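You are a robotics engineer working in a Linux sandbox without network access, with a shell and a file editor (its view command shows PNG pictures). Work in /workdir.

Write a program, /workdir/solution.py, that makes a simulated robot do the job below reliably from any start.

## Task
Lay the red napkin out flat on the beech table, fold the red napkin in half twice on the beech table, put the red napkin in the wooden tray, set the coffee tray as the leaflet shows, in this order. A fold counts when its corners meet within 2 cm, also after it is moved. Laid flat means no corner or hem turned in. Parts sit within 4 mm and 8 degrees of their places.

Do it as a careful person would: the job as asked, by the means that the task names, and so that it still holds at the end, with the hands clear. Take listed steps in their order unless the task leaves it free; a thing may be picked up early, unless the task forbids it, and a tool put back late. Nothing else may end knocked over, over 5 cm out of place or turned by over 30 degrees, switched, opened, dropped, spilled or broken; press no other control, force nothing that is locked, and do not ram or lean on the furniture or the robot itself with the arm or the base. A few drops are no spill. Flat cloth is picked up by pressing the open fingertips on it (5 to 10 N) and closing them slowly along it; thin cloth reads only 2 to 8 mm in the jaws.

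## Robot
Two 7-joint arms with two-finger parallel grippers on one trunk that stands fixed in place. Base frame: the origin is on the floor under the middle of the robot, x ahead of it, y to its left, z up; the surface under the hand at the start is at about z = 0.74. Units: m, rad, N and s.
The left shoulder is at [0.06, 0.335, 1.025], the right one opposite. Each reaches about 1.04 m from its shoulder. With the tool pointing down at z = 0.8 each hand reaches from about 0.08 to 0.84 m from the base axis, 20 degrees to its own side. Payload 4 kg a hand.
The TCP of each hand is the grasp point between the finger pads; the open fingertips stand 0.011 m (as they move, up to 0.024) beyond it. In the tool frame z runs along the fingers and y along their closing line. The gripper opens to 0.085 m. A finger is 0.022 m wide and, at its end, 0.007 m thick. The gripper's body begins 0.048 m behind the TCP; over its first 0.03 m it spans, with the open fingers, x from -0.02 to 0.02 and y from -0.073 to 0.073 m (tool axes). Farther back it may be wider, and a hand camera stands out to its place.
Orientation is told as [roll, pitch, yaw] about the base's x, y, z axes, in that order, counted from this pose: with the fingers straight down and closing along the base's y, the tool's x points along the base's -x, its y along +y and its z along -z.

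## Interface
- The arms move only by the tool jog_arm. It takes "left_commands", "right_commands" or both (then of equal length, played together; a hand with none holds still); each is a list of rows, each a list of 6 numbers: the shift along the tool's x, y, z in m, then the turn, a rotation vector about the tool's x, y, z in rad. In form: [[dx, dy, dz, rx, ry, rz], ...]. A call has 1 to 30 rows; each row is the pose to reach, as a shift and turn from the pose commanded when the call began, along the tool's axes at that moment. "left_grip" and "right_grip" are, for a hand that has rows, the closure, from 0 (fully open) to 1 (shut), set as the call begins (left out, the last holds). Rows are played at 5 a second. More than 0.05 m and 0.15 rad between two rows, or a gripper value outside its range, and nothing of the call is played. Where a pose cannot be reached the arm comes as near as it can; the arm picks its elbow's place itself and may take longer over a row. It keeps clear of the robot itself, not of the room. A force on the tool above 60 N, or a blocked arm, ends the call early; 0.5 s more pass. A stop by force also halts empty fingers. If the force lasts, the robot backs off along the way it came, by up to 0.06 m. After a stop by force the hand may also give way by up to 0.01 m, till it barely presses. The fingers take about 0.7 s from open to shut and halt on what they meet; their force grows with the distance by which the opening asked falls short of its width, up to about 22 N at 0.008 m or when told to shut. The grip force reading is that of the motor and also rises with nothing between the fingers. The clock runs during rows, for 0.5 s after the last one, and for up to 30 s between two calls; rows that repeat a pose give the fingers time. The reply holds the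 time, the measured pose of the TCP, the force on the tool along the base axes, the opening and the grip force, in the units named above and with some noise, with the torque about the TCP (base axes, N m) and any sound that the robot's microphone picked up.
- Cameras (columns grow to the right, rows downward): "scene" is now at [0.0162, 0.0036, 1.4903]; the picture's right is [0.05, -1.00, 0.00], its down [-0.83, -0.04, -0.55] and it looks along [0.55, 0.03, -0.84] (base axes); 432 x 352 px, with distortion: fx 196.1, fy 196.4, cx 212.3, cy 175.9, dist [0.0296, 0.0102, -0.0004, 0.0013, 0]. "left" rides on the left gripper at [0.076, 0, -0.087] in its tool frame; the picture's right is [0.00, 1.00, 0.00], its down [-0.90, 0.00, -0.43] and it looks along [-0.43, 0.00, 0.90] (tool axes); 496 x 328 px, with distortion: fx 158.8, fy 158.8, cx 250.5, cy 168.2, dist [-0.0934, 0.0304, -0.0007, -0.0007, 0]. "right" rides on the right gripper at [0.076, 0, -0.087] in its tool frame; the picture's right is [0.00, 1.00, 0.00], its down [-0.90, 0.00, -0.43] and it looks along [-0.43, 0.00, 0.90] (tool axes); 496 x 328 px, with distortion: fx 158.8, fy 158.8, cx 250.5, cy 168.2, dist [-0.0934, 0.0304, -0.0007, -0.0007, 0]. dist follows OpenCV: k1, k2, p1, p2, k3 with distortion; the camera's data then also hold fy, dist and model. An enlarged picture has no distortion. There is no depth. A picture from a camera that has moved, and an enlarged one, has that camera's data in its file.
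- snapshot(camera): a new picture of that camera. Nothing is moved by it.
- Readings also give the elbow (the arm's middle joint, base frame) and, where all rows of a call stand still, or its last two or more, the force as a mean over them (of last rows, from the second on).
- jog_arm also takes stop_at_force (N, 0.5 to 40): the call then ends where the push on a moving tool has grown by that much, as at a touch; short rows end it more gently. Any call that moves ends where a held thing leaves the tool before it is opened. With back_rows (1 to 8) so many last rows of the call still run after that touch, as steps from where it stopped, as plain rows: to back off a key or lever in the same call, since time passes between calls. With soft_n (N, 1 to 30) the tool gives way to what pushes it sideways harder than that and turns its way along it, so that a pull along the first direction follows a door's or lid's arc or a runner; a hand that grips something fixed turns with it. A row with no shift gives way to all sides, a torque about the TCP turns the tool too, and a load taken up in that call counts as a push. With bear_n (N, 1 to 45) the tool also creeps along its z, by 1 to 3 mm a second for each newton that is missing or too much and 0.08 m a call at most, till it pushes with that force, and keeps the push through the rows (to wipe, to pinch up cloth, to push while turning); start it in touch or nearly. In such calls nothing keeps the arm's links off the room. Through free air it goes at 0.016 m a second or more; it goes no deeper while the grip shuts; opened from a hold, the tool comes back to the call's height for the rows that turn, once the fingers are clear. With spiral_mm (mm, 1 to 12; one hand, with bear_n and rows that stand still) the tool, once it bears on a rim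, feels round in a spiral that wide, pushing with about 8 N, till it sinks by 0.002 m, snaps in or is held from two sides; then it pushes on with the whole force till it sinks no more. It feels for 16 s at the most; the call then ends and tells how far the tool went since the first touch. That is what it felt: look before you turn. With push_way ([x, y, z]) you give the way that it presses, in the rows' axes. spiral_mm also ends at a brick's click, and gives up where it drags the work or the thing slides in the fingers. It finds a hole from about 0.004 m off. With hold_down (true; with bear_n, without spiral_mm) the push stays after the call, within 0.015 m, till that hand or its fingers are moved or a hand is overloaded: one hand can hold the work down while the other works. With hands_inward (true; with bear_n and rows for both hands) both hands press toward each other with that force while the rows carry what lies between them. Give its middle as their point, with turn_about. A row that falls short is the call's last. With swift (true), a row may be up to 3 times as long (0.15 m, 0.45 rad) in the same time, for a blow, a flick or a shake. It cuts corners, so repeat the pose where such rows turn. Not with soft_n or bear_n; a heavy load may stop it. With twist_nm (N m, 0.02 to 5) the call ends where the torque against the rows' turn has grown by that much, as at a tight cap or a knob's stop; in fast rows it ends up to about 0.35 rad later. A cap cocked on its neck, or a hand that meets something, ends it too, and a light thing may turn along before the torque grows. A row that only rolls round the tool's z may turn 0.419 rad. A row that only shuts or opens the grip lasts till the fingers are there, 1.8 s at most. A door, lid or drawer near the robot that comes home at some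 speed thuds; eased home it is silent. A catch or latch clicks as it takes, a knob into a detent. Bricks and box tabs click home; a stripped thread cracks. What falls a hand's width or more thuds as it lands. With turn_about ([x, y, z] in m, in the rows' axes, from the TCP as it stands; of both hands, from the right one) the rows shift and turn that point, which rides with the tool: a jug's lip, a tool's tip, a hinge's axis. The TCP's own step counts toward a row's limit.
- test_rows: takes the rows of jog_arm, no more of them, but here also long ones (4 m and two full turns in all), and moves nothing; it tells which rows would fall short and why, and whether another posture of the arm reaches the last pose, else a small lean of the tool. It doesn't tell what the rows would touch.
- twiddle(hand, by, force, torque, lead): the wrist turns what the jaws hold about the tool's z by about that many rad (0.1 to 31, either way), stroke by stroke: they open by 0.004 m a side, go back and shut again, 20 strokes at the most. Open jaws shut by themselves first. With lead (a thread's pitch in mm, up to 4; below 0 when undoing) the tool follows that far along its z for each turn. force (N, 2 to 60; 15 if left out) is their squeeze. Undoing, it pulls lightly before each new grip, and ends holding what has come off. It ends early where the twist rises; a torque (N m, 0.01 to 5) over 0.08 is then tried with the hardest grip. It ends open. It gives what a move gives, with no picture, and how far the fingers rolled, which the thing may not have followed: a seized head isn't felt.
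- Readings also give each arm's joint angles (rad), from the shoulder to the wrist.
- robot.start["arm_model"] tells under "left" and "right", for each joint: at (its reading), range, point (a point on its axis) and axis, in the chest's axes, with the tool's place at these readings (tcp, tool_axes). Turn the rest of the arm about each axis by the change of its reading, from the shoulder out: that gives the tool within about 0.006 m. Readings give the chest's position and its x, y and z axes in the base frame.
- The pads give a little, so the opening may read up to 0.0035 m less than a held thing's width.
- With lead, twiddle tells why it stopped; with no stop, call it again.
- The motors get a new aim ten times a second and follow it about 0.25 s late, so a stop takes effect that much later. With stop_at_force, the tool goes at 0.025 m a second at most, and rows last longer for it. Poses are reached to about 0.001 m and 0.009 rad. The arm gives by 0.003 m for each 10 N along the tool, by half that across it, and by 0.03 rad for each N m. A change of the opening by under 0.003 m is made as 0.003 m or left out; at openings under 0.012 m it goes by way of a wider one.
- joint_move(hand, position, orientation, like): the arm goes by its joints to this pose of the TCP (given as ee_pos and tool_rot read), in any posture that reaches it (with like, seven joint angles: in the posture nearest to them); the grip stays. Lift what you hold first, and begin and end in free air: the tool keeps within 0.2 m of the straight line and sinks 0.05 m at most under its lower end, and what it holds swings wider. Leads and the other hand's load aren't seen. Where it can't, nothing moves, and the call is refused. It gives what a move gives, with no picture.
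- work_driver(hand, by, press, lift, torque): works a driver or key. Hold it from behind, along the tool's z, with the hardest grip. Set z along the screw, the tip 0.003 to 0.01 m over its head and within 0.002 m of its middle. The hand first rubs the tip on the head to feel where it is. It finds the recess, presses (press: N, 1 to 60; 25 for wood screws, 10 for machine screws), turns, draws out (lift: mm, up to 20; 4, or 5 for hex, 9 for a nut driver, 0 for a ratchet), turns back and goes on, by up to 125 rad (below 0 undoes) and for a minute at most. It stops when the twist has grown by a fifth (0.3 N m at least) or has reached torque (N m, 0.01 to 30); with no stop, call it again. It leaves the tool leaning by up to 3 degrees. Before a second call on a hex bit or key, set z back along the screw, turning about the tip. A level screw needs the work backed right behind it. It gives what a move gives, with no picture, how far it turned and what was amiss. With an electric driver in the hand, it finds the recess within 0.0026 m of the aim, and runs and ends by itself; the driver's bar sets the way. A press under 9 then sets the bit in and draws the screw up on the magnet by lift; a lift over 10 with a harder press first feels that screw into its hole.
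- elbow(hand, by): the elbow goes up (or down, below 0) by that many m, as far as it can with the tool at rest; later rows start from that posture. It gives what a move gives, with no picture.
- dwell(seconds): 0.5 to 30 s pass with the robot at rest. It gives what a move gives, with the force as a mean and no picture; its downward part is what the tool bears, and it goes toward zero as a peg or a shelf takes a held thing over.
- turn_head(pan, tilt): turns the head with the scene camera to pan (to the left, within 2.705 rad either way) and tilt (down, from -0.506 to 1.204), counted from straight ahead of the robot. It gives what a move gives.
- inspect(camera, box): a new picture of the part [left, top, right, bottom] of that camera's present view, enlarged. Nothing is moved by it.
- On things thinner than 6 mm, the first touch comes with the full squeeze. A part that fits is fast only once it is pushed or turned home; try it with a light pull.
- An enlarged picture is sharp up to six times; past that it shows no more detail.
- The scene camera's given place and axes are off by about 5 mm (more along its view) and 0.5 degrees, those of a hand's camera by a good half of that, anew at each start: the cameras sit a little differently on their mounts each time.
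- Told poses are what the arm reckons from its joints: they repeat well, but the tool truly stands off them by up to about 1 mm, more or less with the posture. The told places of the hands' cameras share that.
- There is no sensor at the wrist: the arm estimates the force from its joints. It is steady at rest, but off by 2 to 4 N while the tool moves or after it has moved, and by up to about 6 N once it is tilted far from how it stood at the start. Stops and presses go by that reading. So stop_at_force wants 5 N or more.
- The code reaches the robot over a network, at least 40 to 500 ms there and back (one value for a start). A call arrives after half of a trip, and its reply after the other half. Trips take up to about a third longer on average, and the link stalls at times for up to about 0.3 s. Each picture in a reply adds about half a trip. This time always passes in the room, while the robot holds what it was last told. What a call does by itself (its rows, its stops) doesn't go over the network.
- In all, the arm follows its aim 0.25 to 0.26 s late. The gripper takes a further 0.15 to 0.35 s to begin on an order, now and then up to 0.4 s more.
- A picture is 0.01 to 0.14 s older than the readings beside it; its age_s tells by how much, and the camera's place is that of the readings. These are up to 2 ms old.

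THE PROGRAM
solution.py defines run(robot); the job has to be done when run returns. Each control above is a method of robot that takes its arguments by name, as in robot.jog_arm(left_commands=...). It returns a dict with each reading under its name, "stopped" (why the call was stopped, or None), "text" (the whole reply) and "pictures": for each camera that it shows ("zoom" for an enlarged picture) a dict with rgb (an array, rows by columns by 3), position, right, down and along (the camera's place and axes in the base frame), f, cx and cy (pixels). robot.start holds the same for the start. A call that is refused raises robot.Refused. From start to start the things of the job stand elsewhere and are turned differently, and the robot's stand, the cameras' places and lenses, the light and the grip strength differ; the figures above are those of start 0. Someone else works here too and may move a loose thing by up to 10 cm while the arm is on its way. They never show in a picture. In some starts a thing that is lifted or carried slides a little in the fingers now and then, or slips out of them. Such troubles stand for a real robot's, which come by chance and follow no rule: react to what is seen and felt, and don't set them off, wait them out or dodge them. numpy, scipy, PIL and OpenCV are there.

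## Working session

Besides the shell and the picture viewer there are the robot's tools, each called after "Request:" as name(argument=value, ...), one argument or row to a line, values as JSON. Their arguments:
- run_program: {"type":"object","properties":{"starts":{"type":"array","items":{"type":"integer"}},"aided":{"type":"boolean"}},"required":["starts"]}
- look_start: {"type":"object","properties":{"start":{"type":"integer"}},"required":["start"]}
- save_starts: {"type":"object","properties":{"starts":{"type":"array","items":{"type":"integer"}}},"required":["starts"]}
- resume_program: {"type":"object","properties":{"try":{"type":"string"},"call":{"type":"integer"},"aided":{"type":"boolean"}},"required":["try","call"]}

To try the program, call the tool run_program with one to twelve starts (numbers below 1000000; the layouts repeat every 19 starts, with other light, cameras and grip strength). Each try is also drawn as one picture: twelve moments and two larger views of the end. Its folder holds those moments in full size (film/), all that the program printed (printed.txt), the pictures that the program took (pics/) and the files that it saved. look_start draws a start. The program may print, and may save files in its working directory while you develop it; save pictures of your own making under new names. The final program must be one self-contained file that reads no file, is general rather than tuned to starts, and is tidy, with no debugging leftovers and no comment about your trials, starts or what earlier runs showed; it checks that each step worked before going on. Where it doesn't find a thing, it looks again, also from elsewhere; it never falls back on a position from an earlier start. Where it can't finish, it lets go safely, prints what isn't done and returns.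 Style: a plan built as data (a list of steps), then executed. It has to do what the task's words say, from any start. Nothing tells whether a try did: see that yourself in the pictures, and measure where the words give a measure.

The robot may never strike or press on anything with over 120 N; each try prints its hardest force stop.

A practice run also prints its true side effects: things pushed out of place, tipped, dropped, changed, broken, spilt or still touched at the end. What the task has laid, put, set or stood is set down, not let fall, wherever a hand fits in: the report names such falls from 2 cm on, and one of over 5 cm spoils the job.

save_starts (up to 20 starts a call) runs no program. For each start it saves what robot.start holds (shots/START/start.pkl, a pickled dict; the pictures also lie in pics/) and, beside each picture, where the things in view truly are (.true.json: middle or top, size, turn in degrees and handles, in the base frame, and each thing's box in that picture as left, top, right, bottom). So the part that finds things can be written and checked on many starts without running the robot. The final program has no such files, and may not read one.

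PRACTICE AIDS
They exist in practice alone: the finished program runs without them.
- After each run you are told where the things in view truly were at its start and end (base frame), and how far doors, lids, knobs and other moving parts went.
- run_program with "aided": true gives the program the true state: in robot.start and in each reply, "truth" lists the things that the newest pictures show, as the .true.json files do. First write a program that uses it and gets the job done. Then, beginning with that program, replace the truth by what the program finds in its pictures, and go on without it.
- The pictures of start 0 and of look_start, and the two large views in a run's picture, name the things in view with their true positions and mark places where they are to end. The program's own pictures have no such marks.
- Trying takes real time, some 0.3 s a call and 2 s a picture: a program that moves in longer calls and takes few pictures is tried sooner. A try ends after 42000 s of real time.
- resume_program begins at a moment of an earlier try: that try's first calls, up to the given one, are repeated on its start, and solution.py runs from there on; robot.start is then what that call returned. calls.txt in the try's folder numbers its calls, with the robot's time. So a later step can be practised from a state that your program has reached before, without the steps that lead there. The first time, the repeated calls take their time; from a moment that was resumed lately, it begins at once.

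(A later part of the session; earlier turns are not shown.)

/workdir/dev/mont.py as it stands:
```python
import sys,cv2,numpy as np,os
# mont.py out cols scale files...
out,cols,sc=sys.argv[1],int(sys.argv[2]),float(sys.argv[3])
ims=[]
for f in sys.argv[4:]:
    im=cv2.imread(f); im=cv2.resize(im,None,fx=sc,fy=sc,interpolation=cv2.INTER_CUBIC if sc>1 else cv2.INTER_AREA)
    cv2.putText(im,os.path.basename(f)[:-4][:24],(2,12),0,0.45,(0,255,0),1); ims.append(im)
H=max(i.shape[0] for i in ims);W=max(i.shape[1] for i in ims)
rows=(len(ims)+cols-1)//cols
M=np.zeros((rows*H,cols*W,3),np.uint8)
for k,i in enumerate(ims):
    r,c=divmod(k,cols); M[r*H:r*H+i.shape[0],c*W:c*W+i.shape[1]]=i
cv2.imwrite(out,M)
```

```bash
cd /workdir; cat src/50_partvis.py src/55_coffee.py
```

```text
# ---------------------------------------------------------------- seeing the coffee things

FLOOR_Z = 0.744          # of the copper tray and of the crockery tray


def ramp(value, low, high):
    return np.clip((value - low) / (high - low), 0, 1)


def ring_of_points(radius, z, count):
    """Points round a level circle about the origin, and the circle's direction at each."""
    angles = np.linspace(0, 2 * np.pi, count, endpoint=False)
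    return at_height(radius * unit(angles).T, z), at_height(unit(angles + np.pi / 2).T, 0.0)


def line_of_points(first, last, count=8):
    return np.linspace(first, last, count), np.tile(direction(np.subtract(last, first)), (count, 1))


def joined(curves):
    return tuple(np.concatenate(part) for part in zip(*curves))


class View:
    """A picture prepared for matching: which way its edges run, whatever their contrast, and its tints."""

    def __init__(self, picture, blur=1.0):
        self.picture = picture
        image = cv2.GaussianBlur(np.log(picture.rgb.astype(np.float32) + 20), (0, 0), blur)
        down, right = np.gradient(image, axis=(0, 1))
        xx, yy, xy = (cv2.GaussianBlur((a * b).sum(axis=2), (0, 0), blur)
                      for a, b in ((right, right), (down, down), (right, down)))
        strength = 0.7 * (xx + yy) + 0.5 * cv2.GaussianBlur(xx + yy, (0, 0), 2.5 * blur) + (0.008 / blur) ** 2
        self.edges = (np.dstack([yy - xx, -2 * xy]) / strength[..., None]).astype(np.float32)
        rgb = cv2.GaussianBlur(picture.rgb.astype(np.float32), (0, 0), 0.7) + 4
        red, yellow = np.log(rgb[..., 0] / rgb[..., 1]), np.log(rgb[..., 1] / rgb[..., 2])
        self.tints = {"white": ramp(np.abs(red) + np.abs(yellow), 0.42, 0.26) * ramp(rgb[..., 1], 50, 90),
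                      "pink": ramp(np.abs(yellow), 0.25, 0.12) * ramp(red, -0.2, -0.08),
                      "brass": ramp(yellow, 0.45, 0.7) * ramp(red, 0.05, 0.2),
                      "lemon": ramp(yellow, 0.2, 0.45) * ramp(np.abs(red), 0.2, 0.12)}

    def edge_support(self, points, tangents):
        """For each point, up to about 1 if an edge runs through it along its tangent."""
        pixels = self.picture.project(points)
        x, y = np.moveaxis(self.picture.project(points + 0.001 * tangents) - pixels, -1, 0)
        edges = sample(self.edges, pixels)
        agreement = (edges[..., 0] * (x * x - y * y) + edges[..., 1] * 2 * x * y) / (x * x + y * y + 1e-9)
        return agreement * self.picture.holds(pixels)

    def blank(self, points):
        """Forget the edges of something known that lies within these points."""
        hull = cv2.convexHull(np.round(self.picture.project(points)).astype(np.int32))
        cv2.fillConvexPoly(self.edges, hull, (0, 0))

    def tint(self, name, points):
        pixels = self.picture.project(points)
        return sample(self.tints[name], pixels) * self.picture.holds(pixels)


class Shape:
    """A round part, measured from the middle of its foot."""

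    def __init__(self, radius, height, circles, tints=(), wall=None, marks=(), mark_tint=None, period=None, least=0.6):
        self.radius, self.height, self.wall, self.period, self.least = radius, height, wall, period, least
        self.circles = joined(ring_of_points(r, z, count) for r, z, count in circles)
        self.tints = [(name, ring_of_points(r, z, 10)[0]) for name, r, z in tints]
        self.marks = joined(line_of_points(*mark) for mark in marks)
        self.mark_tint = mark_tint

    def side_lines(self, eyes):
        """The wall's two outlines as seen from these places."""
        (r0, z0), (r1, z1) = self.wall
        heights = np.linspace(z0, z1, 8)
        radii = np.interp(heights, (z0, z1), (r0, r1))
        radius_at_eye = r0 + (r1 - r0) * (eyes[:, 2] - z0) / (z1 - z0)
        aside = np.arccos(np.clip(radius_at_eye / (length(eyes[:, :2]) + 1e-6), -1, 1))
        curves = []
        for sense in (1, -1):
            outward = unit(np.arctan2(eyes[:, 1], eyes[:, 0]) + sense * aside).T[:, None]
            points = at_height(outward * radii[:, None], heights)
            curves.append((points, np.broadcast_to((points[:, -1:] - points[:, :1]) / (z1 - z0), points.shape)))
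        return curves

    def match(self, feet, axes, views):
        """How well the pictures bear out each of these poses: by outline, weighed down where the tints differ."""
        total = 0
        for view in views:
            curves = [tuple(np.broadcast_to(part, (len(feet), *part.shape)) for part in self.circles)]
            if self.wall:
                curves += self.side_lines(((view.picture.position - feet)[:, None] @ axes)[:, 0])
            points, tangents = (np.concatenate(part, axis=1) @ np.swapaxes(axes, -1, -2) for part in zip(*curves))
            score = view.edge_support(feet[:, None] + points, tangents).mean(axis=1)
            for name, probes in self.tints:
                share = view.tint(name, feet[:, None] + probes @ np.swapaxes(axes, -1, -2)).mean(axis=1)
                score = score * ramp(share, -0.1, 0.5)
            total = total + score / len(views)
        return total


SWEET = [(0.0095 * x, 0.0095 * y, 0.016) for x, y in ((1, 1), (-1, 1), (-1, -1), (1, -1), (1, 1))]
SHAPES = {
    "saucer": Shape(0.046, 0.020, [(0.0458, 0.0195, 40), (0.0444, 0.0198, 30), (0.0432, 0.019, 30), (0.020, 0.008, 16)],
                    [("white", 0.032, 0.011), ("white", 0.010, 0.006)]),
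    "cup": Shape(0.0285, 0.055, [(0.0285, 0.055, 40), (0.026, 0.055, 30)], [("white", 0.018, 0.055)],
                 marks=[((0.033, y, 0.046), (0.042, y, 0.044)) for y in (0.003, -0.003)],
                 mark_tint=("white", (0.034, 0, 0.046), (0.043, 0, 0.044)), period=2 * np.pi),
    "tumbler": Shape(0.025, 0.072, [(0.024, 0.071, 40), (0.021, 0.001, 20)], wall=((0.0215, 0.008), (0.0245, 0.066)),
                     least=0.42),
    "dish": Shape(0.027, 0.027, [(0.0269, 0.027, 32), (0.0247, 0.027, 24)],
                  [("brass", 0.022, 0.026), ("pink", 0.005, 0.016)],
                  marks=list(zip(SWEET, SWEET[1:])), period=np.pi / 2),
    "lid": Shape(0.0275, 0.046, [(0.027, 0.0066, 40), (0.0064, 0.040, 12)],
                 [("brass", 0.020, 0.018), ("brass", 0.010, 0.026)]),
    "bottle": Shape(0.015, 0.080, [(0.015, 0.052, 24), (0.0076, 0.0775, 24)], [("lemon", 0.012, 0.056)],
                    wall=((0.015, 0.012), (0.015, 0.048)),
                    marks=[((-0.007, -0.0155, z), (0.007, -0.0155, z)) for z in (0.027, 0.033)],
                    mark_tint=("white", (-0.007, -0.0155, 0.030), (0.007, -0.0155, 0.030)), period=2 * np.pi),
}


class Part:
    """Where one of the coffee things is: the middle of its foot, and its axes as a matrix's columns."""

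    def __init__(self, name, foot, axes, score=0.0):
        self.name, self.shape = name, SHAPES[name]
        self.foot, self.axes, self.score = np.array(foot, float), axes, score

    @property
    def turn(self):
        return heading(self.axes[:, 0])

    @property
    def tilt(self):
        return float(np.arccos(min(self.axes[2, 2], 1.0)))

    def place(self, local):
        return self.foot + np.asarray(local) @ self.axes.T

    def bounds(self, margin):
        """Points that a picture has to hold to show the part with this margin."""
        return self.place(np.concatenate([ring_of_points(self.shape.radius + margin, z, 12)[0]
                                          for z in (0.0, self.shape.height)]))

    def best_of(self, twists, views, pivot=None):
        """The part after the best matching of these shifts and turns about the pivot, or about its top."""
        turns = Rotation.from_rotvec(twists[:, 3:]).as_matrix()
        pivot = self.place((0, 0, 0.9 * self.shape.height)) if pivot is None else pivot
        feet, axes = pivot + twists[:, :3] + turns @ (self.foot - pivot), turns @ self.axes
        scores = self.shape.match(feet, axes, views)
        best = np.argmax(scores)
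        return Part(self.name, feet[best], axes[best], float(scores[best]))

    def fitted(self, views, reach, free=2):
        """The pose near this one that matches best. Its first so many of x, y, z and two tilts may change."""
        scale = np.array([1, 1, 1, 25, 25, 0]) * np.eye(6)
        part = self.best_of(lattice(scale[:2] * 0.001, round(reach / 0.001)), views)
        for step in (0.001, 0.0005, 0.00025):
            for _ in range(12):
                before, part = part.score, part.best_of(lattice(scale[:free] * step, 1), views)
                if part.score < before + 1e-4:
                    break
        return part

    def with_marks_found(self, views):
        """The part turned about its axis to where its marks show best, if they show at all."""
        shape = self.shape
        angles = np.radians(np.arange(-180, 180)) * shape.period / (2 * np.pi)
        axes = self.axes @ Rotation.from_rotvec(angles[:, None] * [0, 0, 1]).as_matrix()
        points, tangents = (part @ np.swapaxes(axes, -1, -2) for part in shape.marks)
        total = 0
        for view in views:
            scores = view.edge_support(self.foot + points, tangents).mean(axis=1)
            if shape.mark_tint:
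                name, first, last = shape.mark_tint
                probes = self.foot + line_of_points(first, last)[0] @ np.swapaxes(axes, -1, -2)
                scores = scores * ramp(view.tint(name, probes).mean(axis=1), 0, 0.5)
            total = total + ndimage.gaussian_filter1d(scores, 2, mode="wrap")
        self.mark_score = float(total.max())
        return Part(self.name, self.foot, axes[np.argmax(total)], self.score) if total.max() > 0.25 else self


def upright(turn):
    return Rotation.from_rotvec((0, 0, turn)).as_matrix()


def parts_in(view, feet, names):
    """Those of these parts that stand at any of these places. The plainest are found first and then left out."""
    found = {}
    for name in sorted(names, key=("saucer", "dish", "cup", "lid", "bottle", "tumbler").index):
        scores = SHAPES[name].match(feet, np.eye(3)[None], [view])
        part = Part(name, feet[np.argmax(scores)], np.eye(3)).fitted([view], 0.002)
        if part.score > SHAPES[name].least:
            found[name] = part
            view.blank(part.bounds(0.002))
    return found


# For each part that stands on the copper tray: the middle of its ring, in the tray's axes, and the inner radius.
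RINGS = {"saucer": ((-0.064, 0.0), 0.027), "tumbler": ((0.042, 0.036), 0.022),
         "dish": ((0.086, -0.024), 0.021), "bottle": ((0.016, -0.044), 0.016)}
TRAY_RIM = joined(line_of_points((sense * x0, sense * y0, FLOOR_Z), (sense * x1, sense * y1, FLOOR_Z), 9)
                  for sense in (1, -1) for inset in (0.001, 0.005)
                  for x0, y0, x1, y1 in ((-0.09, 0.075 - inset, 0.09, 0.075 - inset),
                                         (0.125 - inset, -0.04, 0.125 - inset, 0.04)))


def ring_in(picture, xy, radius, reach):
    """The middle of the ring near this place, found by its dark inner wall, or None."""
    step, margin = 0.0005, radius + 0.004
    view = TopView(picture, xy - margin - reach, xy + margin + reach, step, FLOOR_Z)
    dark = cv2.morphologyEx(np.log(view.rgb[..., :2].sum(axis=2)), cv2.MORPH_BLACKHAT, np.ones((9, 9), np.uint8))
    half = int(margin / step)
    off = np.hypot(*np.mgrid[-half:half + 1, -half:half + 1]) * step - radius
    line, beside = (np.exp(-(off / width) ** 2) for width in (0.0008, 0.002))
    kernel = (line / line.sum() - beside / beside.sum()).astype(np.float32)
    response = cv2.matchTemplate(dark / (dark + 0.05) * view.seen, kernel, cv2.TM_CCORR)
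    _, score, _, pixel = cv2.minMaxLoc(cv2.resize(response, None, fx=4, fy=4, interpolation=cv2.INTER_CUBIC))
    return view.place((np.array(pixel) + 0.5) / 4 - 0.5 + half) if score > 0.085 else None


def tray_in(view, tray, reach):
    """The pose within this reach of the copper tray's known one at which its rim shows best, and how well."""
    best = np.array([*tray.centre, tray.yaw])
    for step, count in ((0.004, round(reach / 0.004)), (0.002, 2), (0.0007, 2)):
        shifts = lattice(np.eye(2) * step, count)
        options = []
        for yaw in best[2] + 10 * step * np.arange(-min(count, 8), min(count, 8) + 1):
            points, tangents = (part @ upright(yaw).T for part in TRAY_RIM)
            scores = view.edge_support(at_height(best[:2] + shifts, 0.0)[:, None] + points, tangents).mean(axis=1)
            options.append((scores.max(), *(best[:2] + shifts[np.argmax(scores)]), yaw))
        score, *best = max(options)
    return Box(best[:2], best[2], tray.size), score


# ---------------------------------------------------------------- finding the coffee things

PART_TRAYS = ("crockery tray", "coffee tray")
SEATS = {"cup": ("saucer", 0.005), "lid": ("dish", 0.023)}   # what these stand on, and how high above its foot

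# Upright cylinders that cover each part: how far along the part's x, the radius and the height.
HULLS = {"saucer": [(0, 0.046, 0.020)], "cup": [(0, 0.0285, 0.055), (0.037, 0.009, 0.050)],
         "tumbler": [(0, 0.025, 0.072)], "dish": [(0, 0.027, 0.027)],
         "lid": [(0, 0.0275, 0.018), (0, 0.018, 0.028), (0, 0.007, 0.046)],
         "bottle": [(0, 0.015, 0.060), (0, 0.008, 0.080)]}


def hand_points(gap):
    """Points on the outside of the fingers, the hand's body and its camera, in the tool's axes."""
    finger = ((0, 0), (0.008, 0), (0.008, 0.015), (0.011, 0.03), (0.022, 0.04), (0.031, 0.05), (0.033, 0.075))
    return np.array([(x, sense * (gap / 2 + out), fingertip(gap) - back)
                     for out, back in finger for sense in (1, -1) for x in (-0.012, 0, 0.012)]
                    + [(x, y, -0.065) for x in (-0.03, 0.03, 0.065, 0.10) for y in (-0.025, 0, 0.025)]
                    + [(x, y, z) for x in (-0.045, 0.045) for y in (-0.045, 0.045) for z in (-0.12, -0.2)])


def cylinders(parts):
    """Rows of x, y, top and radius."""
    return [(*part.place((along, 0, height)), radius) for part in parts for along, radius, height in HULLS[part.name]]


def obstacles(job, name):
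    return cylinders(part for part in job.parts.values() if part.name != name)


def strain(job, tool, outline, posts):
    """How ill a pose suits the right arm: not at all if it is within reach and the outline clears these cylinders."""
    reach = wrist_reach("right", tool)
    points = tool[:3] + outline @ axes_of(tool).T
    xy, z = points[:, :2], points[:, 2]
    things = job.room.things
    room = np.min([things["leaflet"].outside_by(xy) + 0.3 * (z - TABLE_Z) - 0.01]
                  + [np.maximum(np.abs(things[tray].outside_by(xy)), z - FLOOR_Z) for tray in PART_TRAYS]
                  + [np.maximum(length(xy - (x, y)) - radius, z - top) for x, y, top, radius in posts])
    beyond = max(WRIST_NEAREST + 0.005 - reach, reach - 0.68, 0.28 - length(wrist_of(tool)[:2]), 0)
    return (beyond / 0.015) ** 2 + (max(0.015 - room, 0) / 0.012) ** 2 + 3 * (not yaw_allowed("right", tool))


def stand_over(job, xy, z):
    """Hold the right hand's camera nearly over this place, at a yaw that suits the arm."""
    rig = job.rig
    now = rig.aim["right"]

    def cost(tool):
        near_leaflet = job.room.things["leaflet"].outside_by(np.array([tool[:2], camera_place(tool)])).min()
        return (50 * max(wrist_reach("right", tool) - 0.66, 0) + 3 * (not yaw_allowed("right", tool))
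                + 30 * max(0.03 - near_leaflet, 0) + 0.1 * abs(tool[5] - now[5]))

    tool = min((pose(xy + 0.05 * unit(yaw), z, yaw) for yaw in np.radians(np.arange(-300, 1, 30))), key=cost)
    rig.dash({"right": [shifted(now, max(0.90 - now[2], 0)), leaned_into_reach("right", tool)]}, {"right": FULL_GAP})


def floor_under(job, name, xy):
    """The height of a part's foot if it stands here."""
    base, rise = SEATS.get(name, (None, 0))
    if base in job.parts and length(job.parts[base].foot[:2] - xy) < 0.015:
        return job.parts[base].foot[2] + rise
    on_tray = min(job.room.things[tray].outside_by(xy) for tray in PART_TRAYS) < 0.005
    return FLOOR_Z if on_tray else TABLE_Z


def look_over(job, xy):
    """Note where the parts that are not yet set stand about this place. Returns those that show."""
    stand_over(job, xy, 0.98)
    view = View(job.rig.snapshot("right"), 0.8)
    for name in job.parts_set:
        view.blank(job.parts[name].bounds(0.002))
    feet = at_height(xy + lattice(np.eye(2) * 0.003, 60), FLOOR_Z)
    found = parts_in(view, feet, set(SHAPES) - set(job.parts_set))
    for name, part in found.items():
        part.axes = upright(job.parts[name].turn if name in job.parts else job.room.things["crockery tray"].yaw)
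    job.parts.update(found)
    return found


def close_view(job, part, margin=0.015):
    return View(job.rig.enlarge("right", part.bounds(margin)), 1.2)


def look_closely(job, rough):
    """The part's exact pose, from two pictures taken near where it is thought to be, or None."""
    rig, name = job.rig, rough.name
    stand_over(job, rough.foot[:2], 0.91)
    views = [close_view(job, rough, 0.025)]
    rig.dash({"right": shifted(rig.aim["right"], xy=-0.07 * unit(rig.aim["right"][5]))})
    views.append(close_view(job, rough, 0.025))
    foot = at_height(rough.foot[:2], floor_under(job, name, rough.foot[:2]))
    part = Part(name, foot, upright(rough.turn)).fitted(views, 0.012)
    leaning = part.fitted(views, 0.001, free=5)
    if leaning.tilt > np.radians(5) and leaning.score > part.score + 0.03:
        part = leaning
    if part.score < part.shape.least:
        return None
    if part.shape.period:
        part = part.with_marks_found(views)
    job.parts[name] = part
    return part


def find_part(job, name):
    """Look for a part on the crockery tray, then where it was last, then all round."""
    crockery, tray = (job.room.things[tray].centre for tray in PART_TRAYS)
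    last = [job.parts[name].foot[:2]] if name in job.parts else []
    around = [centre + (0, aside) for centre in (crockery, tray) for aside in (0.18, -0.18)]
    for xy in (crockery, *last, tray, crockery + (0.12, 0), *around):
        found = look_over(job, xy)
        part = look_closely(job, found[name]) if name in found else None
        if part:
            return part
    raise StepFailed(f"the {name} is not to be seen")


def track_coffee_tray(job):
    """Bring the copper tray's place up to date if its rim shows elsewhere. Tells whether it shows at all."""
    things = job.room.things
    tray, score = tray_in(View(job.rig.snapshot("right"), 0.8), things["coffee tray"], 0.11)
    if score > 0.55 and length(tray.corners() - things["coffee tray"].corners()).max() > 0.012:
        things["coffee tray"] = tray
    return score > 0.55


def rings_in(picture, tray):
    """The rings that show, each as its place on the tray and its pixel."""
    found = [(local, ring_in(picture, tray.place(local), radius, 0.014)) for local, radius in RINGS.values()]
    return [(local, picture.project(at_height(xy, FLOOR_Z))) for local, xy in found if xy is not None]


def gauge_camera(job):
    """See the copper tray's rings from three sides. That tells where the tray is and how the right camera sits."""
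    rig, things = job.rig, job.room.things
    for _ in range(3):
        sightings = []
        for yaw in (-np.pi / 2, -np.pi, -0.3):
            rig.dash({"right": pose(things["coffee tray"].centre + 0.04 * unit(yaw), 0.93, yaw)})
            track_coffee_tray(job)
            tray = things["coffee tray"]
            picture = rig.enlarge("right", at_height(tray.corners(), FLOOR_Z))
            if len(rings_in(picture, tray)) < 3 <= len(rings_in(picture, Box(tray.centre, tray.yaw + np.pi, tray.size))):
                tray.yaw += np.pi
            sightings += [(picture, *ring) for ring in rings_in(picture, tray)]

        def misfit(guess):
            box = Box(guess[:2], guess[2], tray.size)
            off = [picture.corrected(guess[3:]).project(at_height(box.place(local), FLOOR_Z)) - pixel
                   for picture, local, pixel in sightings]
            return np.concatenate([np.ravel(off) / 0.4, guess[3:6] / 0.003, guess[6:] / 0.005])

        if len(sightings) >= 9:
            fit = least_squares(misfit, [*tray.centre, tray.yaw, *np.zeros(6)], x_scale=0.001)
            if fit.fun[:-6].std() < 2:
                things["coffee tray"] = Box(fit.x[:2], fit.x[2], tray.size)
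                rig.camera_error["right"] = fit.x[3:]
                return
    raise StepFailed("the rings on the coffee tray are not to be seen")


# ---------------------------------------------------------------- setting the coffee tray

# For each part: its width in the jaws, the opening to come with, the radius and the height of the point to take it
# by, how far the tool leans outward there, and into how many ways to grip it a full turn is divided.
HOLDS = {"saucer": (0.003, 0.014, 0.0456, 0.0203, 0.68, 48), "cup": (0.057, 0.073, 0.0, 0.040, 0.0, 48),
         "tumbler": (0.048, 0.064, 0.0, 0.055, 0.0, 10), "dish": (0.054, 0.067, 0.0, 0.022, 0.0, 48),
         "lid": (0.0124, 0.030, 0.0, 0.040, 0.0, 24), "bottle": (0.030, 0.042, 0.0, 0.047, 0.0, 48)}
FINGER_OVERLAP = 0.010   # how far the fingertips go past that point


class Grip:
    """A way to hold a part: the tool's pose in the part's own axes."""

    def __init__(self, name, yaw, pitch):
        self.width, self.opening, radius, height, lean, _ = HOLDS[name]
        self.yaw, self.pitch = yaw, pitch
        straight = axes_of(pose((0, 0), 0, yaw, roll=-lean))
        self.axes = straight @ Rotation.from_rotvec((0, pitch, 0)).as_matrix()
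        self.position = (at_height(radius * unit(yaw + np.pi / 2), height)
                         + (FINGER_OVERLAP - fingertip(self.width)) * self.axes[:, 2])
        self.way_out = -straight[:, 2] * (SHAPES[name].height - height + FINGER_OVERLAP + 0.015)

    def tool(self, part, clear=False):
        """The tool's pose on the part, or just clear of it."""
        tool = pose_from(part.place(self.position + clear * self.way_out), part.axes @ self.axes, 0.0)
        middle = middle_yaw("right", wrist_of(tool))
        tool[5] = middle + wrap(tool[5] - middle)
        return tool

    def held(self, name, tool):
        """The part's pose while the tool holds it."""
        axes = axes_of(tool) @ self.axes.T
        return Part(name, tool[:3] - axes @ self.position, axes)

    def holds(self, gap):
        return gap > max(self.width - 0.008, 0.001)


def place_of(job, name):
    """The pose that the leaflet gives a part."""
    tray = job.room.things["coffee tray"]
    if name in SEATS:
        base, rise = SEATS[name]
        return Part(name, job.parts[base].place((0, 0, rise)), upright(tray.yaw))
    return Part(name, at_height(tray.place(RINGS[name][0]), FLOOR_Z), upright(tray.yaw))


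def choose_grip(job, part, goal):
    """The grip that suits both places best, and how much a plain round part is to be turned from its old lie."""
    _, opening, _, _, lean, ways = HOLDS[part.name]
    yaws, outline = 2 * np.pi * np.arange(ways) / ways, hand_points(opening)
    twists = wrap(yaws[None, :] - yaws[:, None])
    posts = {where: obstacles(job, part.name) + cylinders([where])[1:] * (part.name == "cup") for where in (part, goal)}
    options = []
    for pitch in [0.0] if lean else np.linspace(-0.3, 0.3, 7):
        grips = [Grip(part.name, yaw, pitch) for yaw in yaws]
        here, there = (np.array([strain(job, grip.tool(where), outline, posts[where]) for grip in grips])
                       for where in (part, goal))
        costs = here[:, None] + there + (100 if part.shape.period else 1) * np.abs(twists) + 0.5 * abs(pitch)
        costs += 0.02 * np.abs([grip.tool(part)[5] + 1.0 for grip in grips])[:, None]
        first, last = np.unravel_index(np.argmin(costs), costs.shape)
        options.append((costs[first, last], grips[first], twists[first, last]))
    return min(options, key=lambda option: option[0])[1:]


def pick_up(job, part, grip):
    """Close the jaws on the part, if it is still there. Tells whether they hold it."""
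    rig, clear = job.rig, grip.tool(part, clear=True)
    rig.dash({"right": shifted(clear, max(0.90 - clear[2], 0.0))}, {"right": grip.opening})
    rig.move({"right": clear}, speed=0.15, rest=1)
    seen = part.fitted([close_view(job, part)], 0.008)
    if seen.score < 0.6 * part.shape.least or length(seen.foot - part.foot) > 0.004:
        return False
    if rig.move({"right": grip.tool(part)}, speed=0.025, rest=1, stop_at_force=8):
        rig.stay(["right"], gap=max(grip.width - 0.012, 0.0), rows=3)
        if grip.holds(rig.gap("right")) and rig.gap("right") < grip.width + 0.006:
            return True
        rig.stay(["right"], gap=grip.opening)
    rig.move({"right": clear}, speed=0.08)
    return False


def carry(job, part, grip, places):
    """Carry the part over these tool places, as low as is safe. Tells whether it is still held."""
    rig, start, posts = job.rig, job.rig.aim["right"], obstacles(job, part.name)
    load = Part(part.name, (0, 0, 0), np.eye(3)).bounds(0.016 if part.name == "cup" else 0.0)
    outline = np.concatenate([hand_points(grip.width), (load - grip.position) @ grip.axes])

    def route(z):
        return [shifted(tool, z - tool[2]) for tool in (start, *places)]

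    def worst(z):
        return max(strain(job, tool, outline, posts)
                   for first, last in itertools.pairwise(route(z)) for tool in np.linspace(first, last, 12))

    lowest = max(tool[2] for tool in places) + 0.03
    height = min(lowest + np.arange(0, 0.1, 0.01), key=lambda z: worst(z) + z)
    rig.move({"right": route(height)[:1]}, speed=0.08)
    if grip.holds(rig.gap("right")):
        rig.move({"right": route(height)[1:2]}, speed=0.15, spin=0.6, rest=1)
    job.parts[part.name] = grip.held(part.name, rig.aim["right"])
    return grip.holds(rig.gap("right"))


def sight_place(job, name):
    """Look at the ring or the part that this part is to stand on. Tells whether it is where it was thought."""
    rig, tray, goal = job.rig, job.room.things["coffee tray"], place_of(job, name)
    if name in SEATS:
        base = job.parts[SEATS[name][0]]
        seen = base.fitted([close_view(job, base)], 0.010)
        xy = seen.foot[:2] if seen.score > 0.6 * base.shape.least else None
    else:
        xy = ring_in(rig.enlarge("right", goal.bounds(0.015)), goal.foot[:2], RINGS[name][1], 0.014)
    if xy is None:
        return False
    shift = xy - goal.foot[:2]
    if length(shift) > 0.002:
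        tray.centre += shift
        for other in job.parts_set:
            job.parts[other].foot[:2] += shift
    return True


def put_down(job, part, grip, twist):
    """Carry the part to its place, stand it there and let go."""
    rig = job.rig

    def goal():
        place = place_of(job, part.name)
        return Part(part.name, place.foot, place.axes @ upright(twist))

    for _ in range(3):
        tool = grip.tool(goal())
        if not carry(job, part, grip, [shifted(tool, xy=0.055 * unit(tool[5])), tool]):
            return
        if sight_place(job, part.name):
            break
        rig.move({"right": shifted(rig.aim["right"], 0.06)}, speed=0.12, rest=1)
        track_coffee_tray(job)
    tool = grip.tool(goal())
    rig.move({"right": [shifted(tool, rig.aim["right"][2] - tool[2]), shifted(tool, 0.022)]}, speed=0.12, rest=1)
    if rig.move({"right": shifted(tool, 0.005)}, speed=0.025, stop_at_force=6):
        rig.move({"right": shifted(tool, -0.001)}, speed=0.008, rest=1, stop_at_force=6)
    job.parts[part.name] = grip.held(part.name, rig.aim["right"])
    rig.stay(["right"], gap=grip.opening, rows=2)
    clear = grip.tool(job.parts[part.name], clear=True)
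    if not rig.move({"right": clear}, speed=0.06):
        rig.move({"right": clear}, speed=0.06)


def sits_at(part, goal, slack=1.0):
    """Whether a part stands at its place, with room to spare for the camera's error."""
    turn = wrap(part.turn - goal.turn, part.shape.period) if part.shape.period else 0.0
    return (length(part.foot - goal.foot) < 0.0025 * slack and abs(turn) < np.radians(5) * slack
            and part.tilt < np.radians(5) * slack)


def set_part(job, name):
    """Bring one part to its place on the coffee tray, and see that it stands there."""
    job.park_left_hand()
    part = None
    for attempt in range(6):
        part = part or find_part(job, name)
        grip, twist = choose_grip(job, part, place_of(job, name))
        if pick_up(job, part, grip):
            put_down(job, part, grip, twist)
        part = look_closely(job, job.parts[name])
        if part and sits_at(part, place_of(job, name), 1.0 + 0.12 * attempt):
            job.parts_set.append(name)
            return
    raise StepFailed(f"the {name} would not stand at its place")
```

```bash
cd /workdir; for r in 009 010 011 012 013 014; do echo "== $r"; grep "^TRUE" runs/${r}_start11/log.txt | cut -c1-170; done; cat dev/wrapc.py
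```

```text
== 009
TRUE Ah [[.219,-.096,.744],[.22,.197,.741],[.512,.195,.744],[.502,-.093,.741]] 0.752
TRUE A1 [[.344,-.095,.786],[.377,.196,.788],[.379,.2,.786],[.383,-.085,.787]] 0.933
TRUE A2 [[.284,-.116,.745],[.284,.178,.744],[.283,.181,.743],[.282,-.111,.741]] 0.762
TRUE Ar [[.284,-.116,.745],[.284,.178,.744],[.283,.181,.743],[.282,-.111,.741]] 0.747
TRUE A3 [[.284,-.116,.745],[.284,.178,.744],[.283,.181,.743],[.282,-.111,.741]] 0.747
TRUE Bh [[.284,-.116,.745],[.284,.178,.744],[.283,.181,.743],[.282,-.111,.741]] 0.747
TRUE B1 [[.286,.017,.791],[.307,.049,.789],[.354,.104,.745],[.384,-.025,.741]] 0.939
TRUE B2 [[.285,-.039,.741],[.287,-.039,.742],[.322,.111,.741],[.34,.03,.74]] 0.795
TRUE Br [[.285,-.04,.741],[.286,-.04,.742],[.322,.111,.741],[.34,.03,.74]] 0.795
TRUE B3 [[.285,-.04,.741],[.286,-.04,.742],[.322,.111,.741],[.34,.03,.74]] 0.795
TRUE Ch [[.285,-.04,.741],[.286,-.04,.742],[.322,.111,.741],[.34,.03,.74]] 0.795
TRUE C1 [[.346,.003,.791],[.333,-.005,.797],[.361,.107,.741],[.389,.021,.741]] 0.95
TRUE C2 [[.337,.429,.753],[.35,.401,.753],[.314,.485,.747],[.255,.453,.758]] 0.788
TRUE C3 [[.336,.43,.753],[.348,.401,.753],[.314,.485,.747],[.255,.453,.758]] 0.788
TRUE C4 [[.336,.43,.753],[.348,.401,.753],[.314,.485,.747],[.255,.453,.758]] 0.788
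== 010
TRUE Ah [[.231,-.092,.749],[.22,.197,.741],[.513,.197,.744],[.502,-.093,.741]] 0.756
TRUE Hh [[.281,-.083,.747],[.296,.203,.741],[.354,.196,.741],[.308,-.084,.741]] 0.757
TRUE H1 [[.333,-.094,.741],[.295,.191,.741],[.354,.184,.741],[.312,-.067,.748]] 0.77
TRUE H2 [[.301,-.098,.749],[.295,.191,.741],[.353,.185,.741],[.304,-.073,.74]] 0.764
TRUE E1 [[.296,-.094,.753],[.296,.189,.741],[.353,.185,.741],[.304,-.073,.741]] 0.763
TRUE E2 [[.286,-.085,.744],[.28,.165,.741],[.34,.179,.741],[.309,-.08,.741]] 0.76
TRUE E2 [[.286,-.085,.744],[.28,.165,.741],[.34,.179,.741],[.309,-.08,.741]] 0.76
TRUE E3 [[.31,.046,.749],[.291,.045,.784],[.417,.096,.743],[.399,0,.741]] 0.911
TRUE E3 [[.311,.049,.749],[.292,.048,.782],[.417,.096,.743],[.399,0,.741]] 0.911
TRUE E4 [[.272,-.13,.741],[.282,-.103,.741],[.424,-.027,.741],[.417,-.073,.74]] 0.837
TRUE C0 [[.272,-.13,.741],[.282,-.103,.741],[.424,-.027,.741],[.417,-.073,.74]] 0.837
TRUE C1 [[.272,-.131,.742],[.284,-.103,.741],[.422,-.025,.741],[.417,-.075,.74]] 0.814
TRUE C2 [[.271,-.135,.742],[.287,-.102,.741],[.405,-.033,.741],[.414,-.08,.74]] 0.812
TRUE C3 [[.268,-.133,.743],[.339,-.088,.751],[.422,-.049,.759],[.418,-.084,.741]] 0.845
TRUE C4 [[.284,.31,.743],[.388,.483,.757],[.425,.459,.746],[.459,.294,.741]] 0.786
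TRUE C5 [[.284,.31,.743],[.388,.483,.757],[.425,.459,.746],[.459,.294,.741]] 0.786
== 011
TRUE E1 [[.292,-.113,.745],[.292,.177,.744],[.291,.18,.743],[.291,-.108,.741]] 0.748
TRUE E2 [[.291,-.093,.745],[.301,.162,.741],[.306,.172,.744],[.291,-.091,.741]] 0.764
TRUE E2 [[.291,-.093,.745],[.301,.162,.741],[.306,.172,.744],[.291,-.091,.741]] 0.764
TRUE E3 [[.302,.006,.767],[.302,.034,.772],[.33,.047,.741],[.34,.038,.741]] 0.914
== 012
TRUE E2 [[.28,-.07,.745],[.286,.142,.741],[.29,.153,.744],[.279,-.067,.741]] 0.773
TRUE E25 [[.282,-.062,.746],[.283,.14,.741],[.289,.153,.744],[.281,-.058,.741]] 0.802
TRUE E3 [[.285,.008,.77],[.292,.029,.757],[.299,.028,.741],[.288,.033,.769]] 0.906
== 013
TRUE E2 [[.283,-.084,.745],[.289,.151,.744],[.29,.157,.744],[.281,-.08,.741]] 0.771
TRUE E3 [[.281,.001,.78],[.29,.026,.778],[.295,.028,.761],[.281,.026,.778]] 0.922
TRUE E35 [[.281,-.03,.748],[.285,-.021,.741],[.295,-.04,.742],[.283,-.028,.741]] 0.78
TRUE E4 [[.281,-.03,.749],[.285,-.021,.741],[.295,-.04,.742],[.283,-.028,.741]] 0.755
TRUE C0 [[.281,-.03,.749],[.285,-.021,.741],[.295,-.04,.742],[.283,-.028,.741]] 0.755
TRUE C1 [[.281,-.033,.749],[.285,-.024,.741],[.295,-.043,.741],[.282,-.031,.741]] 0.763
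TRUE C2 [[.277,-.032,.748],[.281,-.023,.741],[.289,-.043,.741],[.278,-.03,.741]] 0.77
TRUE C3 [[.28,-.021,.789],[.292,.024,.777],[.287,.015,.77],[.285,.013,.786]] 0.915
TRUE C35 [[.329,.392,.754],[.334,.388,.746],[.331,.384,.751],[.327,.398,.751]] 0.779
TRUE C4 [[.328,.397,.754],[.335,.39,.746],[.331,.386,.751],[.327,.401,.75]] 0.771
TRUE C5 [[.328,.397,.754],[.335,.39,.746],[.331,.386,.751],[.327,.401,.75]] 0.771
== 014
TRUE E2 [[.287,-.092,.745],[.289,.156,.743],[.291,.164,.744],[.286,-.09,.741]] 0.762
TRUE E3 [[.298,.006,.762],[.287,.027,.776],[.32,.041,.741],[.344,.021,.741]] 0.914
TRUE E35 [[.304,-.047,.743],[.274,-.016,.75],[.351,-.063,.751],[.373,-.061,.745]] 0.771
TRUE E4 [[.304,-.047,.743],[.274,-.016,.75],[.351,-.064,.751],[.372,-.061,.745]] 0.767
TRUE C0 [[.304,-.047,.743],[.274,-.016,.75],[.351,-.064,.751],[.372,-.061,.745]] 0.767
TRUE C2 [[.315,-.01,.753],[.279,.004,.755],[.334,-.034,.744],[.348,-.036,.746]] 0.788
TRUE C3 [[.306,.005,.821],[.305,.018,.787],[.33,.03,.773],[.343,.027,.774]] 0.886
TRUE C35 [[.357,.426,.751],[.357,.452,.746],[.378,.462,.745],[.388,.456,.746]] 0.797
TRUE C4 [[.348,.397,.752],[.359,.451,.746],[.379,.458,.745],[.392,.442,.746]] 0.784
TRUE C5 [[.348,.397,.752],[.359,.451,.746],[.379,.458,.745],[.392,.442,.746]] 0.784

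# ---- coffee logging
FULL={'saucer':'coffee saucer','cup':'guest cup','tumbler':'small water tumbler','dish':'brass sweet dish','lid':'domed dish lid','bottle':'lemon cologne bottle'}
def true_foot(k):
    t=TRUTH.get(FULL[k])
    if not t: return None
    y=np.radians(t['yaw']); return np.r_[t['centre'][:2]-0.010*unit(y)*(k=="cup"),t['foot_top_z'][0]],y,t['tilt']
def vs_truth(p):
    t=true_foot(p.name); o='%s sc%.2f tilt%.0f'%(p.name,p.score,np.degrees(p.tilt))
    if t is None: return o+' at %s turn %.0f'%(r3(p.foot,4),np.degrees(p.turn))
    return o+' err%s turn%+.0f Ttilt%s'%(r3(1000*(p.foot-t[0]),1),np.degrees(wrap(p.turn-t[1])),t[2])
def true_tray():
    t=TRUTH.get('copper coffee tray'); return t and Box(t['centre'][:2],np.radians(t['yaw']),(0.25,0.15))
_QUIET=[0]
def _wrap(name,after):
    f=globals()[name]
    def g(*a,**k):
        o=f(*a,**k); after(o,*a); return o
    globals()[name]=g
_fitted=Part.fitted
def fitted(self,views,reach,free=2):
    o=_fitted(self,views,reach,free)
    if reach!=0.002: log('  fit',len(views),free,vs_truth(o))
    return o
Part.fitted=fitted
_marks=Part.with_marks_found
def marks(self,views):
    o=_marks(self,views); log('  marks %.2f'%getattr(self,'mark_score',-1),vs_truth(o)); return o
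Part.with_marks_found=marks
_wrap('look_over',lambda o,job,xy: log('OVER',r3(xy),[vs_truth(p) for p in o.values()]))
_wrap('look_closely',lambda o,job,r: log('CLOSE',r.name,o and vs_truth(o),o and 'goal off %s'%r3(1000*(o.foot-place_of(job,r.name).foot),1)))
_wrap('choose_grip',lambda o,job,p,g: log('GRIP',p.name,'yaw',round(np.degrees(o[0].yaw)),'pitch',r3(o[0].pitch),'twist',r3(o[1])))
_wrap('pick_up',lambda o,job,p,g: log('PICK',p.name,o,job.rig.gap('right')))
def _tray(job):
    b=job.room.things['coffee tray']; t=true_tray(); return t and (r3(1000*(b.centre-t.centre),1),round(np.degrees(b.yaw-t.yaw),1))
_wrap('gauge_camera',lambda o,job: log('GAUGE',r3(1000*job.rig.camera_error['right'],1),_tray(job)))
_wrap('track_coffee_tray',lambda o,job: log('TRACK',o,_tray(job)))
_wrap('ring_in',lambda o,P,xy,r,reach: log('  ring',r,None if o is None else r3(1000*(o-xy),1)))
def _sight(o,job,name):
    p=job.parts[name]; log('SIGHT',name,o,_tray(job)); 
    if IN_HAND:
        v=close_view(job,p); log('  inhand expected',vs_truth(p),'score there %.2f'%p.shape.match(p.foot[None],p.axes[None],[v])[0]); p.fitted([v],0.003,5)
_wrap('sight_place',_sight)
IN_HAND=True
def verdict():
    t=true_tray()
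    for k in FULL:
        f=true_foot(k)
        if f and t:
            ring=RINGS[SEATS.get(k,(k,))[0]][0]
            print(k,r3(1000*(t.local(f[0][:2])-ring),1),f[0][2],round(np.degrees(wrap(f[1]-t.yaw))),f[2],end='; ')
```

```bash
cd /workdir; cat dev/e5.py | cut -c1-220; for r in 006 008; do echo "== $r"; grep "TRUE" runs/${r}_start11/log.txt | sed 's/.*TRUE/TRUE/' | cut -c1-170; done
```

```text
SPREADS=5
def corners_true():
    return np.array(TRUTH['red napkin']['own_corners'])[:,:2]
def close_up(job,hands,tag,r=0.06):
    rig=job.rig
    for h in hands:
        P=rig.snapshot(h); cv2.imwrite('top_%s%s.png'%(tag,h[0]),P.rgb[...,::-1])
    log('TRUE',tag,TRUTH['red napkin']['own_corners'],TRUTH['red napkin']['top_z'])
def side_view(job,tag):
    rig=job.rig; c=np.array(TRUTH['red napkin']['centre'])
    P=rig.enlarge('scene',c+0.19*np.array([(1,1,0),(1,-1,0),(-1,1,0),(-1,-1,0)])); cv2.imwrite('top_%ss.png'%tag,P.rgb[...,::-1])
    log('TRUE',tag,TRUTH['red napkin']['own_corners'],TRUTH['red napkin']['top_z'])
def pinch_at(job,spots,yaws,g,tag,force=7):
    rig=job.rig
    rig.dash({h:[leaned_pinch(h,spots[h],0.95,yaws[h]),leaned_pinch(h,spots[h],0.87,yaws[h])] for h in spots},dict.fromkeys(spots,g))
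    close_up(job,spots,tag+'h')
    rig.move({h:leaned_pinch(h,spots[h],TABLE_Z+fingertip(g)+0.006,yaws[h]) for h in spots},speed=0.15)
    rig.stay(spots,rows=4,bear_n=force)
    rig.stay(spots,gap=0.0,rows=4,bear_n=force)
def tipped(xy,z,yaw,way,lean):
    """pose whose closed fingertips are at xy,z"""
    t=pose(xy,z,yaw,0,-lean*np.sign(unit(yaw+np.pi/2)@way)); t[:3]-=0.0245*axes_of(t)[:,2]; return t
def release(job,hands,way,tag):
    rig=job.rig
    rig.stay(hands,gap=0.018,rows=2)
    rig.move({h:[shifted(rig.aim[h],0.0,way*0.03),shifted(rig.aim[h],0.07,way*0.045)] for h in hands},speed=0.1)
    close_up(job,hands,tag+'r')
def folds(job):
    rig=job.rig
    job.room=room=Room(rig.snapshot('scene')); look_at_napkin(job); X=np.array([1.0,0]); F=0.205 if room.front<0.23 else 0.255
    log('front',room.front)
    C=corners_true(); u=direction(C[3]-C[0]); v=direction(C[2]-C[3]); spot=C[0]+0.014*u+0.014*v
    rig.dash({'right':[pose(spot,0.95,0),pose(spot,0.80,0)]},{'right':0.0})
    rig.move({'right':pose(spot,0.768,0)},speed=0.12); rig.stay(['right'],rows=3,bear_n=4)
    rig.move({'right':shifted(rig.aim['right'],xy=-u*0.024-v*0.012)},speed=0.04,bear_n=4,rest=1)
    rig.move({'right':shifted(rig.aim['right'],0.06)},speed=0.15)
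    look_at_napkin(job)
    # fold 1
    C=corners_true(); L=(C[1]+C[2])/2; R=(C[0]+C[3])/2; line=direction(L-R)
    spots={'left':L-0.016*line,'right':R+0.016*line}; yaws={'left':heading(line),'right':heading(line)-np.pi}
    span=length(spots['left']-spots['right']); mid=(L+R)/2
    pinch_at(job,spots,yaws,0.04,'A')
    def both(x,y,z,lean=0.0,turn=1.0):
        a=heading(line)+turn*(np.pi/2-heading(line))
        return {h:tipped(np.array([x,y])+SIDE[h]*unit(a)*span/2,z,a-(np.pi if h=='right' else 0),X,lean) for h in HANDS}
    def go(ws,**k): return rig.move({h:[w[h] for w in ws] for h in ws[0]},**k)
    go([both(*mid,0.92,0,0)],speed=0.15,rest=2); side_view(job,'A1')
    go([both(F-0.03,0.03,0.92,0.5),both(F-0.03,0.03,0.81,0.5),both(F+0.06,0.03,0.77,0.5),both(F+0.21,0.03,0.751,0.5)],speed=0.15,rest=1)
    close_up(job,HANDS,'A2'); release(job,HANDS,X,'A'); look_at_napkin(job); side_view(job,'A3')
    # fold 2
    C=corners_true(); L=(C[1]+C[2])/2; R=(C[0]+C[3])/2; line=direction(L-R); w=turned(line,-np.pi/2)
    spot=(L+R)/2+w*0.072; yaw=heading(w)
    pinch_at(job,{'left':spot},{'left':yaw},0.045,'B')
    rig.move({'left':tipped(spot,0.93,yaw,X,0)},speed=0.15,rest=2); side_view(job,'B1')
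    go([{'left':tipped(np.array(p[:2]),p[2],np.pi/2,X,0.5)} for p in ((F-0.03,0.03,0.93),(F-0.03,0.03,0.81),(F+0.06,0.03,0.775),(F+0.21,0.03,0.752))],speed=0.15,rest=1)
    close_up(job,['left'],'B2'); release(job,['left'],X,'B'); look_at_napkin(job); side_view(job,'B3')
    # carry
    C=corners_true(); spot=np.array([F+0.21+0.02-0.015,0.03]); tray=np.array(TRUTH['wooden tray']['centre'][:2]); ty=wrap(np.radians(TRUTH['wooden tray']['yaw']),np.pi/2); way=unit(ty)
    pinch_at(job,{'left':spot},{'left':np.pi/2},0.045,'C')
    rig.move({'left':[tipped(spot+(-0.03,0),0.84,np.pi/2,X,0),tipped(spot+(-0.08,0),0.94,np.pi/2,X,0)]},speed=0.15,rest=2); side_view(job,'C1')
    go([{'left':tipped(tray+way*s,z,ty+np.pi/2,way,l)} for s,z,l in ((-0.15,0.95,0.5),(-0.15,0.89,0.5),(-0.08,0.82,0.5),(0.0,0.785,0.5),(0.06,0.758,0.3))],speed=0.15,rest=1)
    close_up(job,['left'],'C2')
    rig.stay(['left'],gap=0.018,rows=2); rig.move({'left':[shifted(rig.aim['left'],0.005,way*0.02),shifted(rig.aim['left'],0.1,way*0.04)]},speed=0.1)
    close_up(job,['left'],'C3'); job.park(-0.3,0.1); rig.snapshot('scene'); side_view(job,'C4')
def keep(job,name,P):
    _pickle.dump((P.__dict__,dict(TRUTH),job.rig.measured('right')),open('pic_%s.pkl'%name,'wb'))
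def coffee_views(job):
    rig=job.rig; survey(job); room=job.room
    T=room.things['coffee tray']; K=room.things['crockery tray']; box=lambda c,r,z:[(c[0]+a*r,c[1]+b*r,z) for a in(1,-1) for b in(1,-1)]
    rig.dash({'left':pose((0.42,0.35),1.05,np.pi/2)})
    for tag,B,views in (('T',T,((0.0,0.06,0.92),(-np.pi/2,0.04,0.92),(-np.pi,0.04,0.92))),('K',K,((-np.pi,0.04,0.98),(0.0,0.04,0.98)))):
        for i,(yaw,d,z) in enumerate(views):
            rig.dash({'right':leaned_into_reach('right',pose(B.centre+d*unit(yaw),z,yaw))})
            keep(job,'%s%d'%(tag,i),rig.snapshot('right')); keep(job,'%s%dz'%(tag,i),rig.enlarge('right',at_height(Box(B.centre,B.yaw,B.size+0.04).corners(),0.76)))
    for n in ('coffee saucer','small water tumbler','brass sweet dish','lemon cologne bottle','guest cup','domed dish lid'):
        c=TRUTH[n]['centre']; rig.dash({'right':pose(np.array(c[:2])+(0.0,0),0.88,0.0)}); rig.snapshot('right')
        keep(job,n.split()[-1],rig.enlarge('right',box(c,0.05,0.745)+box(c,0.04,c[2]*2-0.744)))
    rig.dash({'right':pose(K.centre+(0,0.1),0.95,-np.pi/2)})
    rig.dash({'right':pose(K.centre+(-0.02,0.19),0.83,-np.pi/2,-0.7)}); keep(job,'side',rig.snapshot('right'))
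    for n in ('coffee saucer','brass sweet dish','domed dish lid'):
        c=TRUTH[n]['centre']; keep(job,'side_'+n.split()[-1],rig.enlarge('right',box(c,0.05,0.745)+box(c,0.04,0.8)))
    rig.dash({'right':pose(K.centre+(0,0.1),0.95,-np.pi/2)})
def run(robot):
    job=Job(Spy(robot)); log('START',_time.time())
    try:
        (folds if job.rig.reply['time']>20 else coffee_views)(job)
    except Exception: log(_tb.format_exc()); print(_tb.format_exc()[-300:])
    log('END',_time.time())
== 006
TRUE 0.94 0.756 [[0.231, -0.092, 0.749], [0.22, 0.197, 0.741], [0.513, 0.197, 0.744], [0.502, -0.093, 0.741]]
TRUE 0.92 0.752 [[0.242, -0.095, 0.748], [0.238, 0.194, 0.741], [0.52, 0.197, 0.741], [0.514, -0.088, 0.741]]
TRUE 0.93 0.752 [[0.25, -0.092, 0.749], [0.239, 0.195, 0.741], [0.527, 0.201, 0.741], [0.524, -0.077, 0.741]]
TRUE 0.45 0.762 [[0.243, -0.087, 0.744], [0.248, 0.201, 0.741], [0.251, 0.199, 0.744], [0.271, -0.083, 0.745]]
== 008
TRUE 0.94 0.756 [[0.231, -0.092, 0.749], [0.22, 0.197, 0.741], [0.513, 0.197, 0.744], [0.502, -0.093, 0.741]]
TRUE 0.96 0.749 [[0.229, -0.092, 0.749], [0.221, 0.196, 0.741], [0.513, 0.198, 0.743], [0.515, -0.091, 0.742]]
TRUE Ah [[0.229, -0.092, 0.749], [0.221, 0.196, 0.741], [0.513, 0.198, 0.743], [0.515, -0.091, 0.742]] 0.749
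TRUE A1 [[0.363, -0.093, 0.788], [0.376, 0.197, 0.787], [0.378, 0.2, 0.785], [0.39, -0.087, 0.786]] 0.932
TRUE A2 [[0.286, -0.115, 0.749], [0.284, 0.178, 0.743], [0.283, 0.178, 0.742], [0.283, -0.114, 0.741]] 0.761
TRUE Ar [[0.286, -0.115, 0.749], [0.284, 0.178, 0.743], [0.283, 0.178, 0.742], [0.283, -0.115, 0.741]] 0.749
TRUE 0.51 0.749 [[0.286, -0.115, 0.749], [0.284, 0.178, 0.743], [0.283, 0.178, 0.742], [0.283, -0.115, 0.741]]
TRUE A3 [[0.286, -0.115, 0.749], [0.284, 0.178, 0.743], [0.283, 0.178, 0.742], [0.283, -0.115, 0.741]] 0.749
TRUE Bh [[0.286, -0.115, 0.749], [0.284, 0.178, 0.743], [0.283, 0.178, 0.742], [0.283, -0.115, 0.741]] 0.749
TRUE B1 [[0.286, -0.115, 0.749], [0.284, 0.178, 0.743], [0.283, 0.178, 0.742], [0.283, -0.115, 0.741]] 0.749
TRUE B2 [[0.286, -0.115, 0.749], [0.284, 0.178, 0.743], [0.283, 0.178, 0.742], [0.283, -0.115, 0.741]] 0.749
TRUE Br [[0.286, -0.115, 0.749], [0.284, 0.178, 0.743], [0.283, 0.178, 0.742], [0.283, -0.115, 0.741]] 0.749
TRUE 0.51 0.749 [[0.286, -0.115, 0.749], [0.284, 0.178, 0.743], [0.283, 0.178, 0.742], [0.283, -0.115, 0.741]]
TRUE B3 [[0.286, -0.115, 0.749], [0.284, 0.178, 0.743], [0.283, 0.178, 0.742], [0.283, -0.115, 0.741]] 0.749
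TRUE Ch [[0.286, -0.115, 0.749], [0.284, 0.178, 0.743], [0.283, 0.178, 0.742], [0.283, -0.115, 0.741]] 0.749
TRUE C1 [[0.286, -0.115, 0.749], [0.284, 0.178, 0.743], [0.283, 0.178, 0.742], [0.283, -0.115, 0.741]] 0.749
TRUE C2 [[0.286, -0.115, 0.749], [0.284, 0.178, 0.743], [0.283, 0.178, 0.742], [0.283, -0.115, 0.741]] 0.749
TRUE C3 [[0.286, -0.115, 0.749], [0.284, 0.178, 0.743], [0.283, 0.178, 0.742], [0.283, -0.115, 0.741]] 0.749
TRUE C4 [[0.286, -0.115, 0.749], [0.284, 0.178, 0.743], [0.283, 0.178, 0.742], [0.283, -0.115, 0.741]] 0.749
```

```bash
cd /workdir; ls runs/013_start11 runs/010_start11 runs/012_start11; python3 dev/mont.py /tmp/m0.png 4 0.8 runs/013_start11/top_E2r.png runs/013_start11/top_E3r.png runs/013_start11/top_E35r.png runs/013_start11/top_E4s.png runs/013_start11/top_C0l.png runs/013_start11/top_C1l.png runs/013_start11/top_C2l.png runs/013_start11/top_C3s.png runs/013_start11/top_C35l.png runs/013_start11/top_C4l.png runs/013_start11/top_C5s.png
```

```text
runs/010_start11:
calls.txt
film
film.png
log.txt
pics
printed.txt
solution.py
top_01.png
top_02.png
top_03.png
top_Ahl.png
top_Ahr.png
top_C0l.png
top_C1l.png
top_C2l.png
top_C3s.png
top_C4l.png
top_C5s.png
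top_E1r.png
top_E2l.png
top_E2r.png
top_E3r.png
top_E3s.png
top_E4s.png
top_H1r.png
top_H2r.png
top_Hhr.png

runs/012_start11:
calls.txt
film
film.png
log.txt
pics
printed.txt
solution.py
top_E25r.png
top_E2r.png
top_E3r.png

runs/013_start11:
calls.txt
film
film.png
log.txt
pics
printed.txt
solution.py
top_01.png
top_C0l.png
top_C1l.png
top_C2l.png
top_C35l.png
top_C3s.png
top_C4l.png
top_C5s.png
top_E2r.png
top_E35r.png
top_E3r.png
top_E4s.png
```

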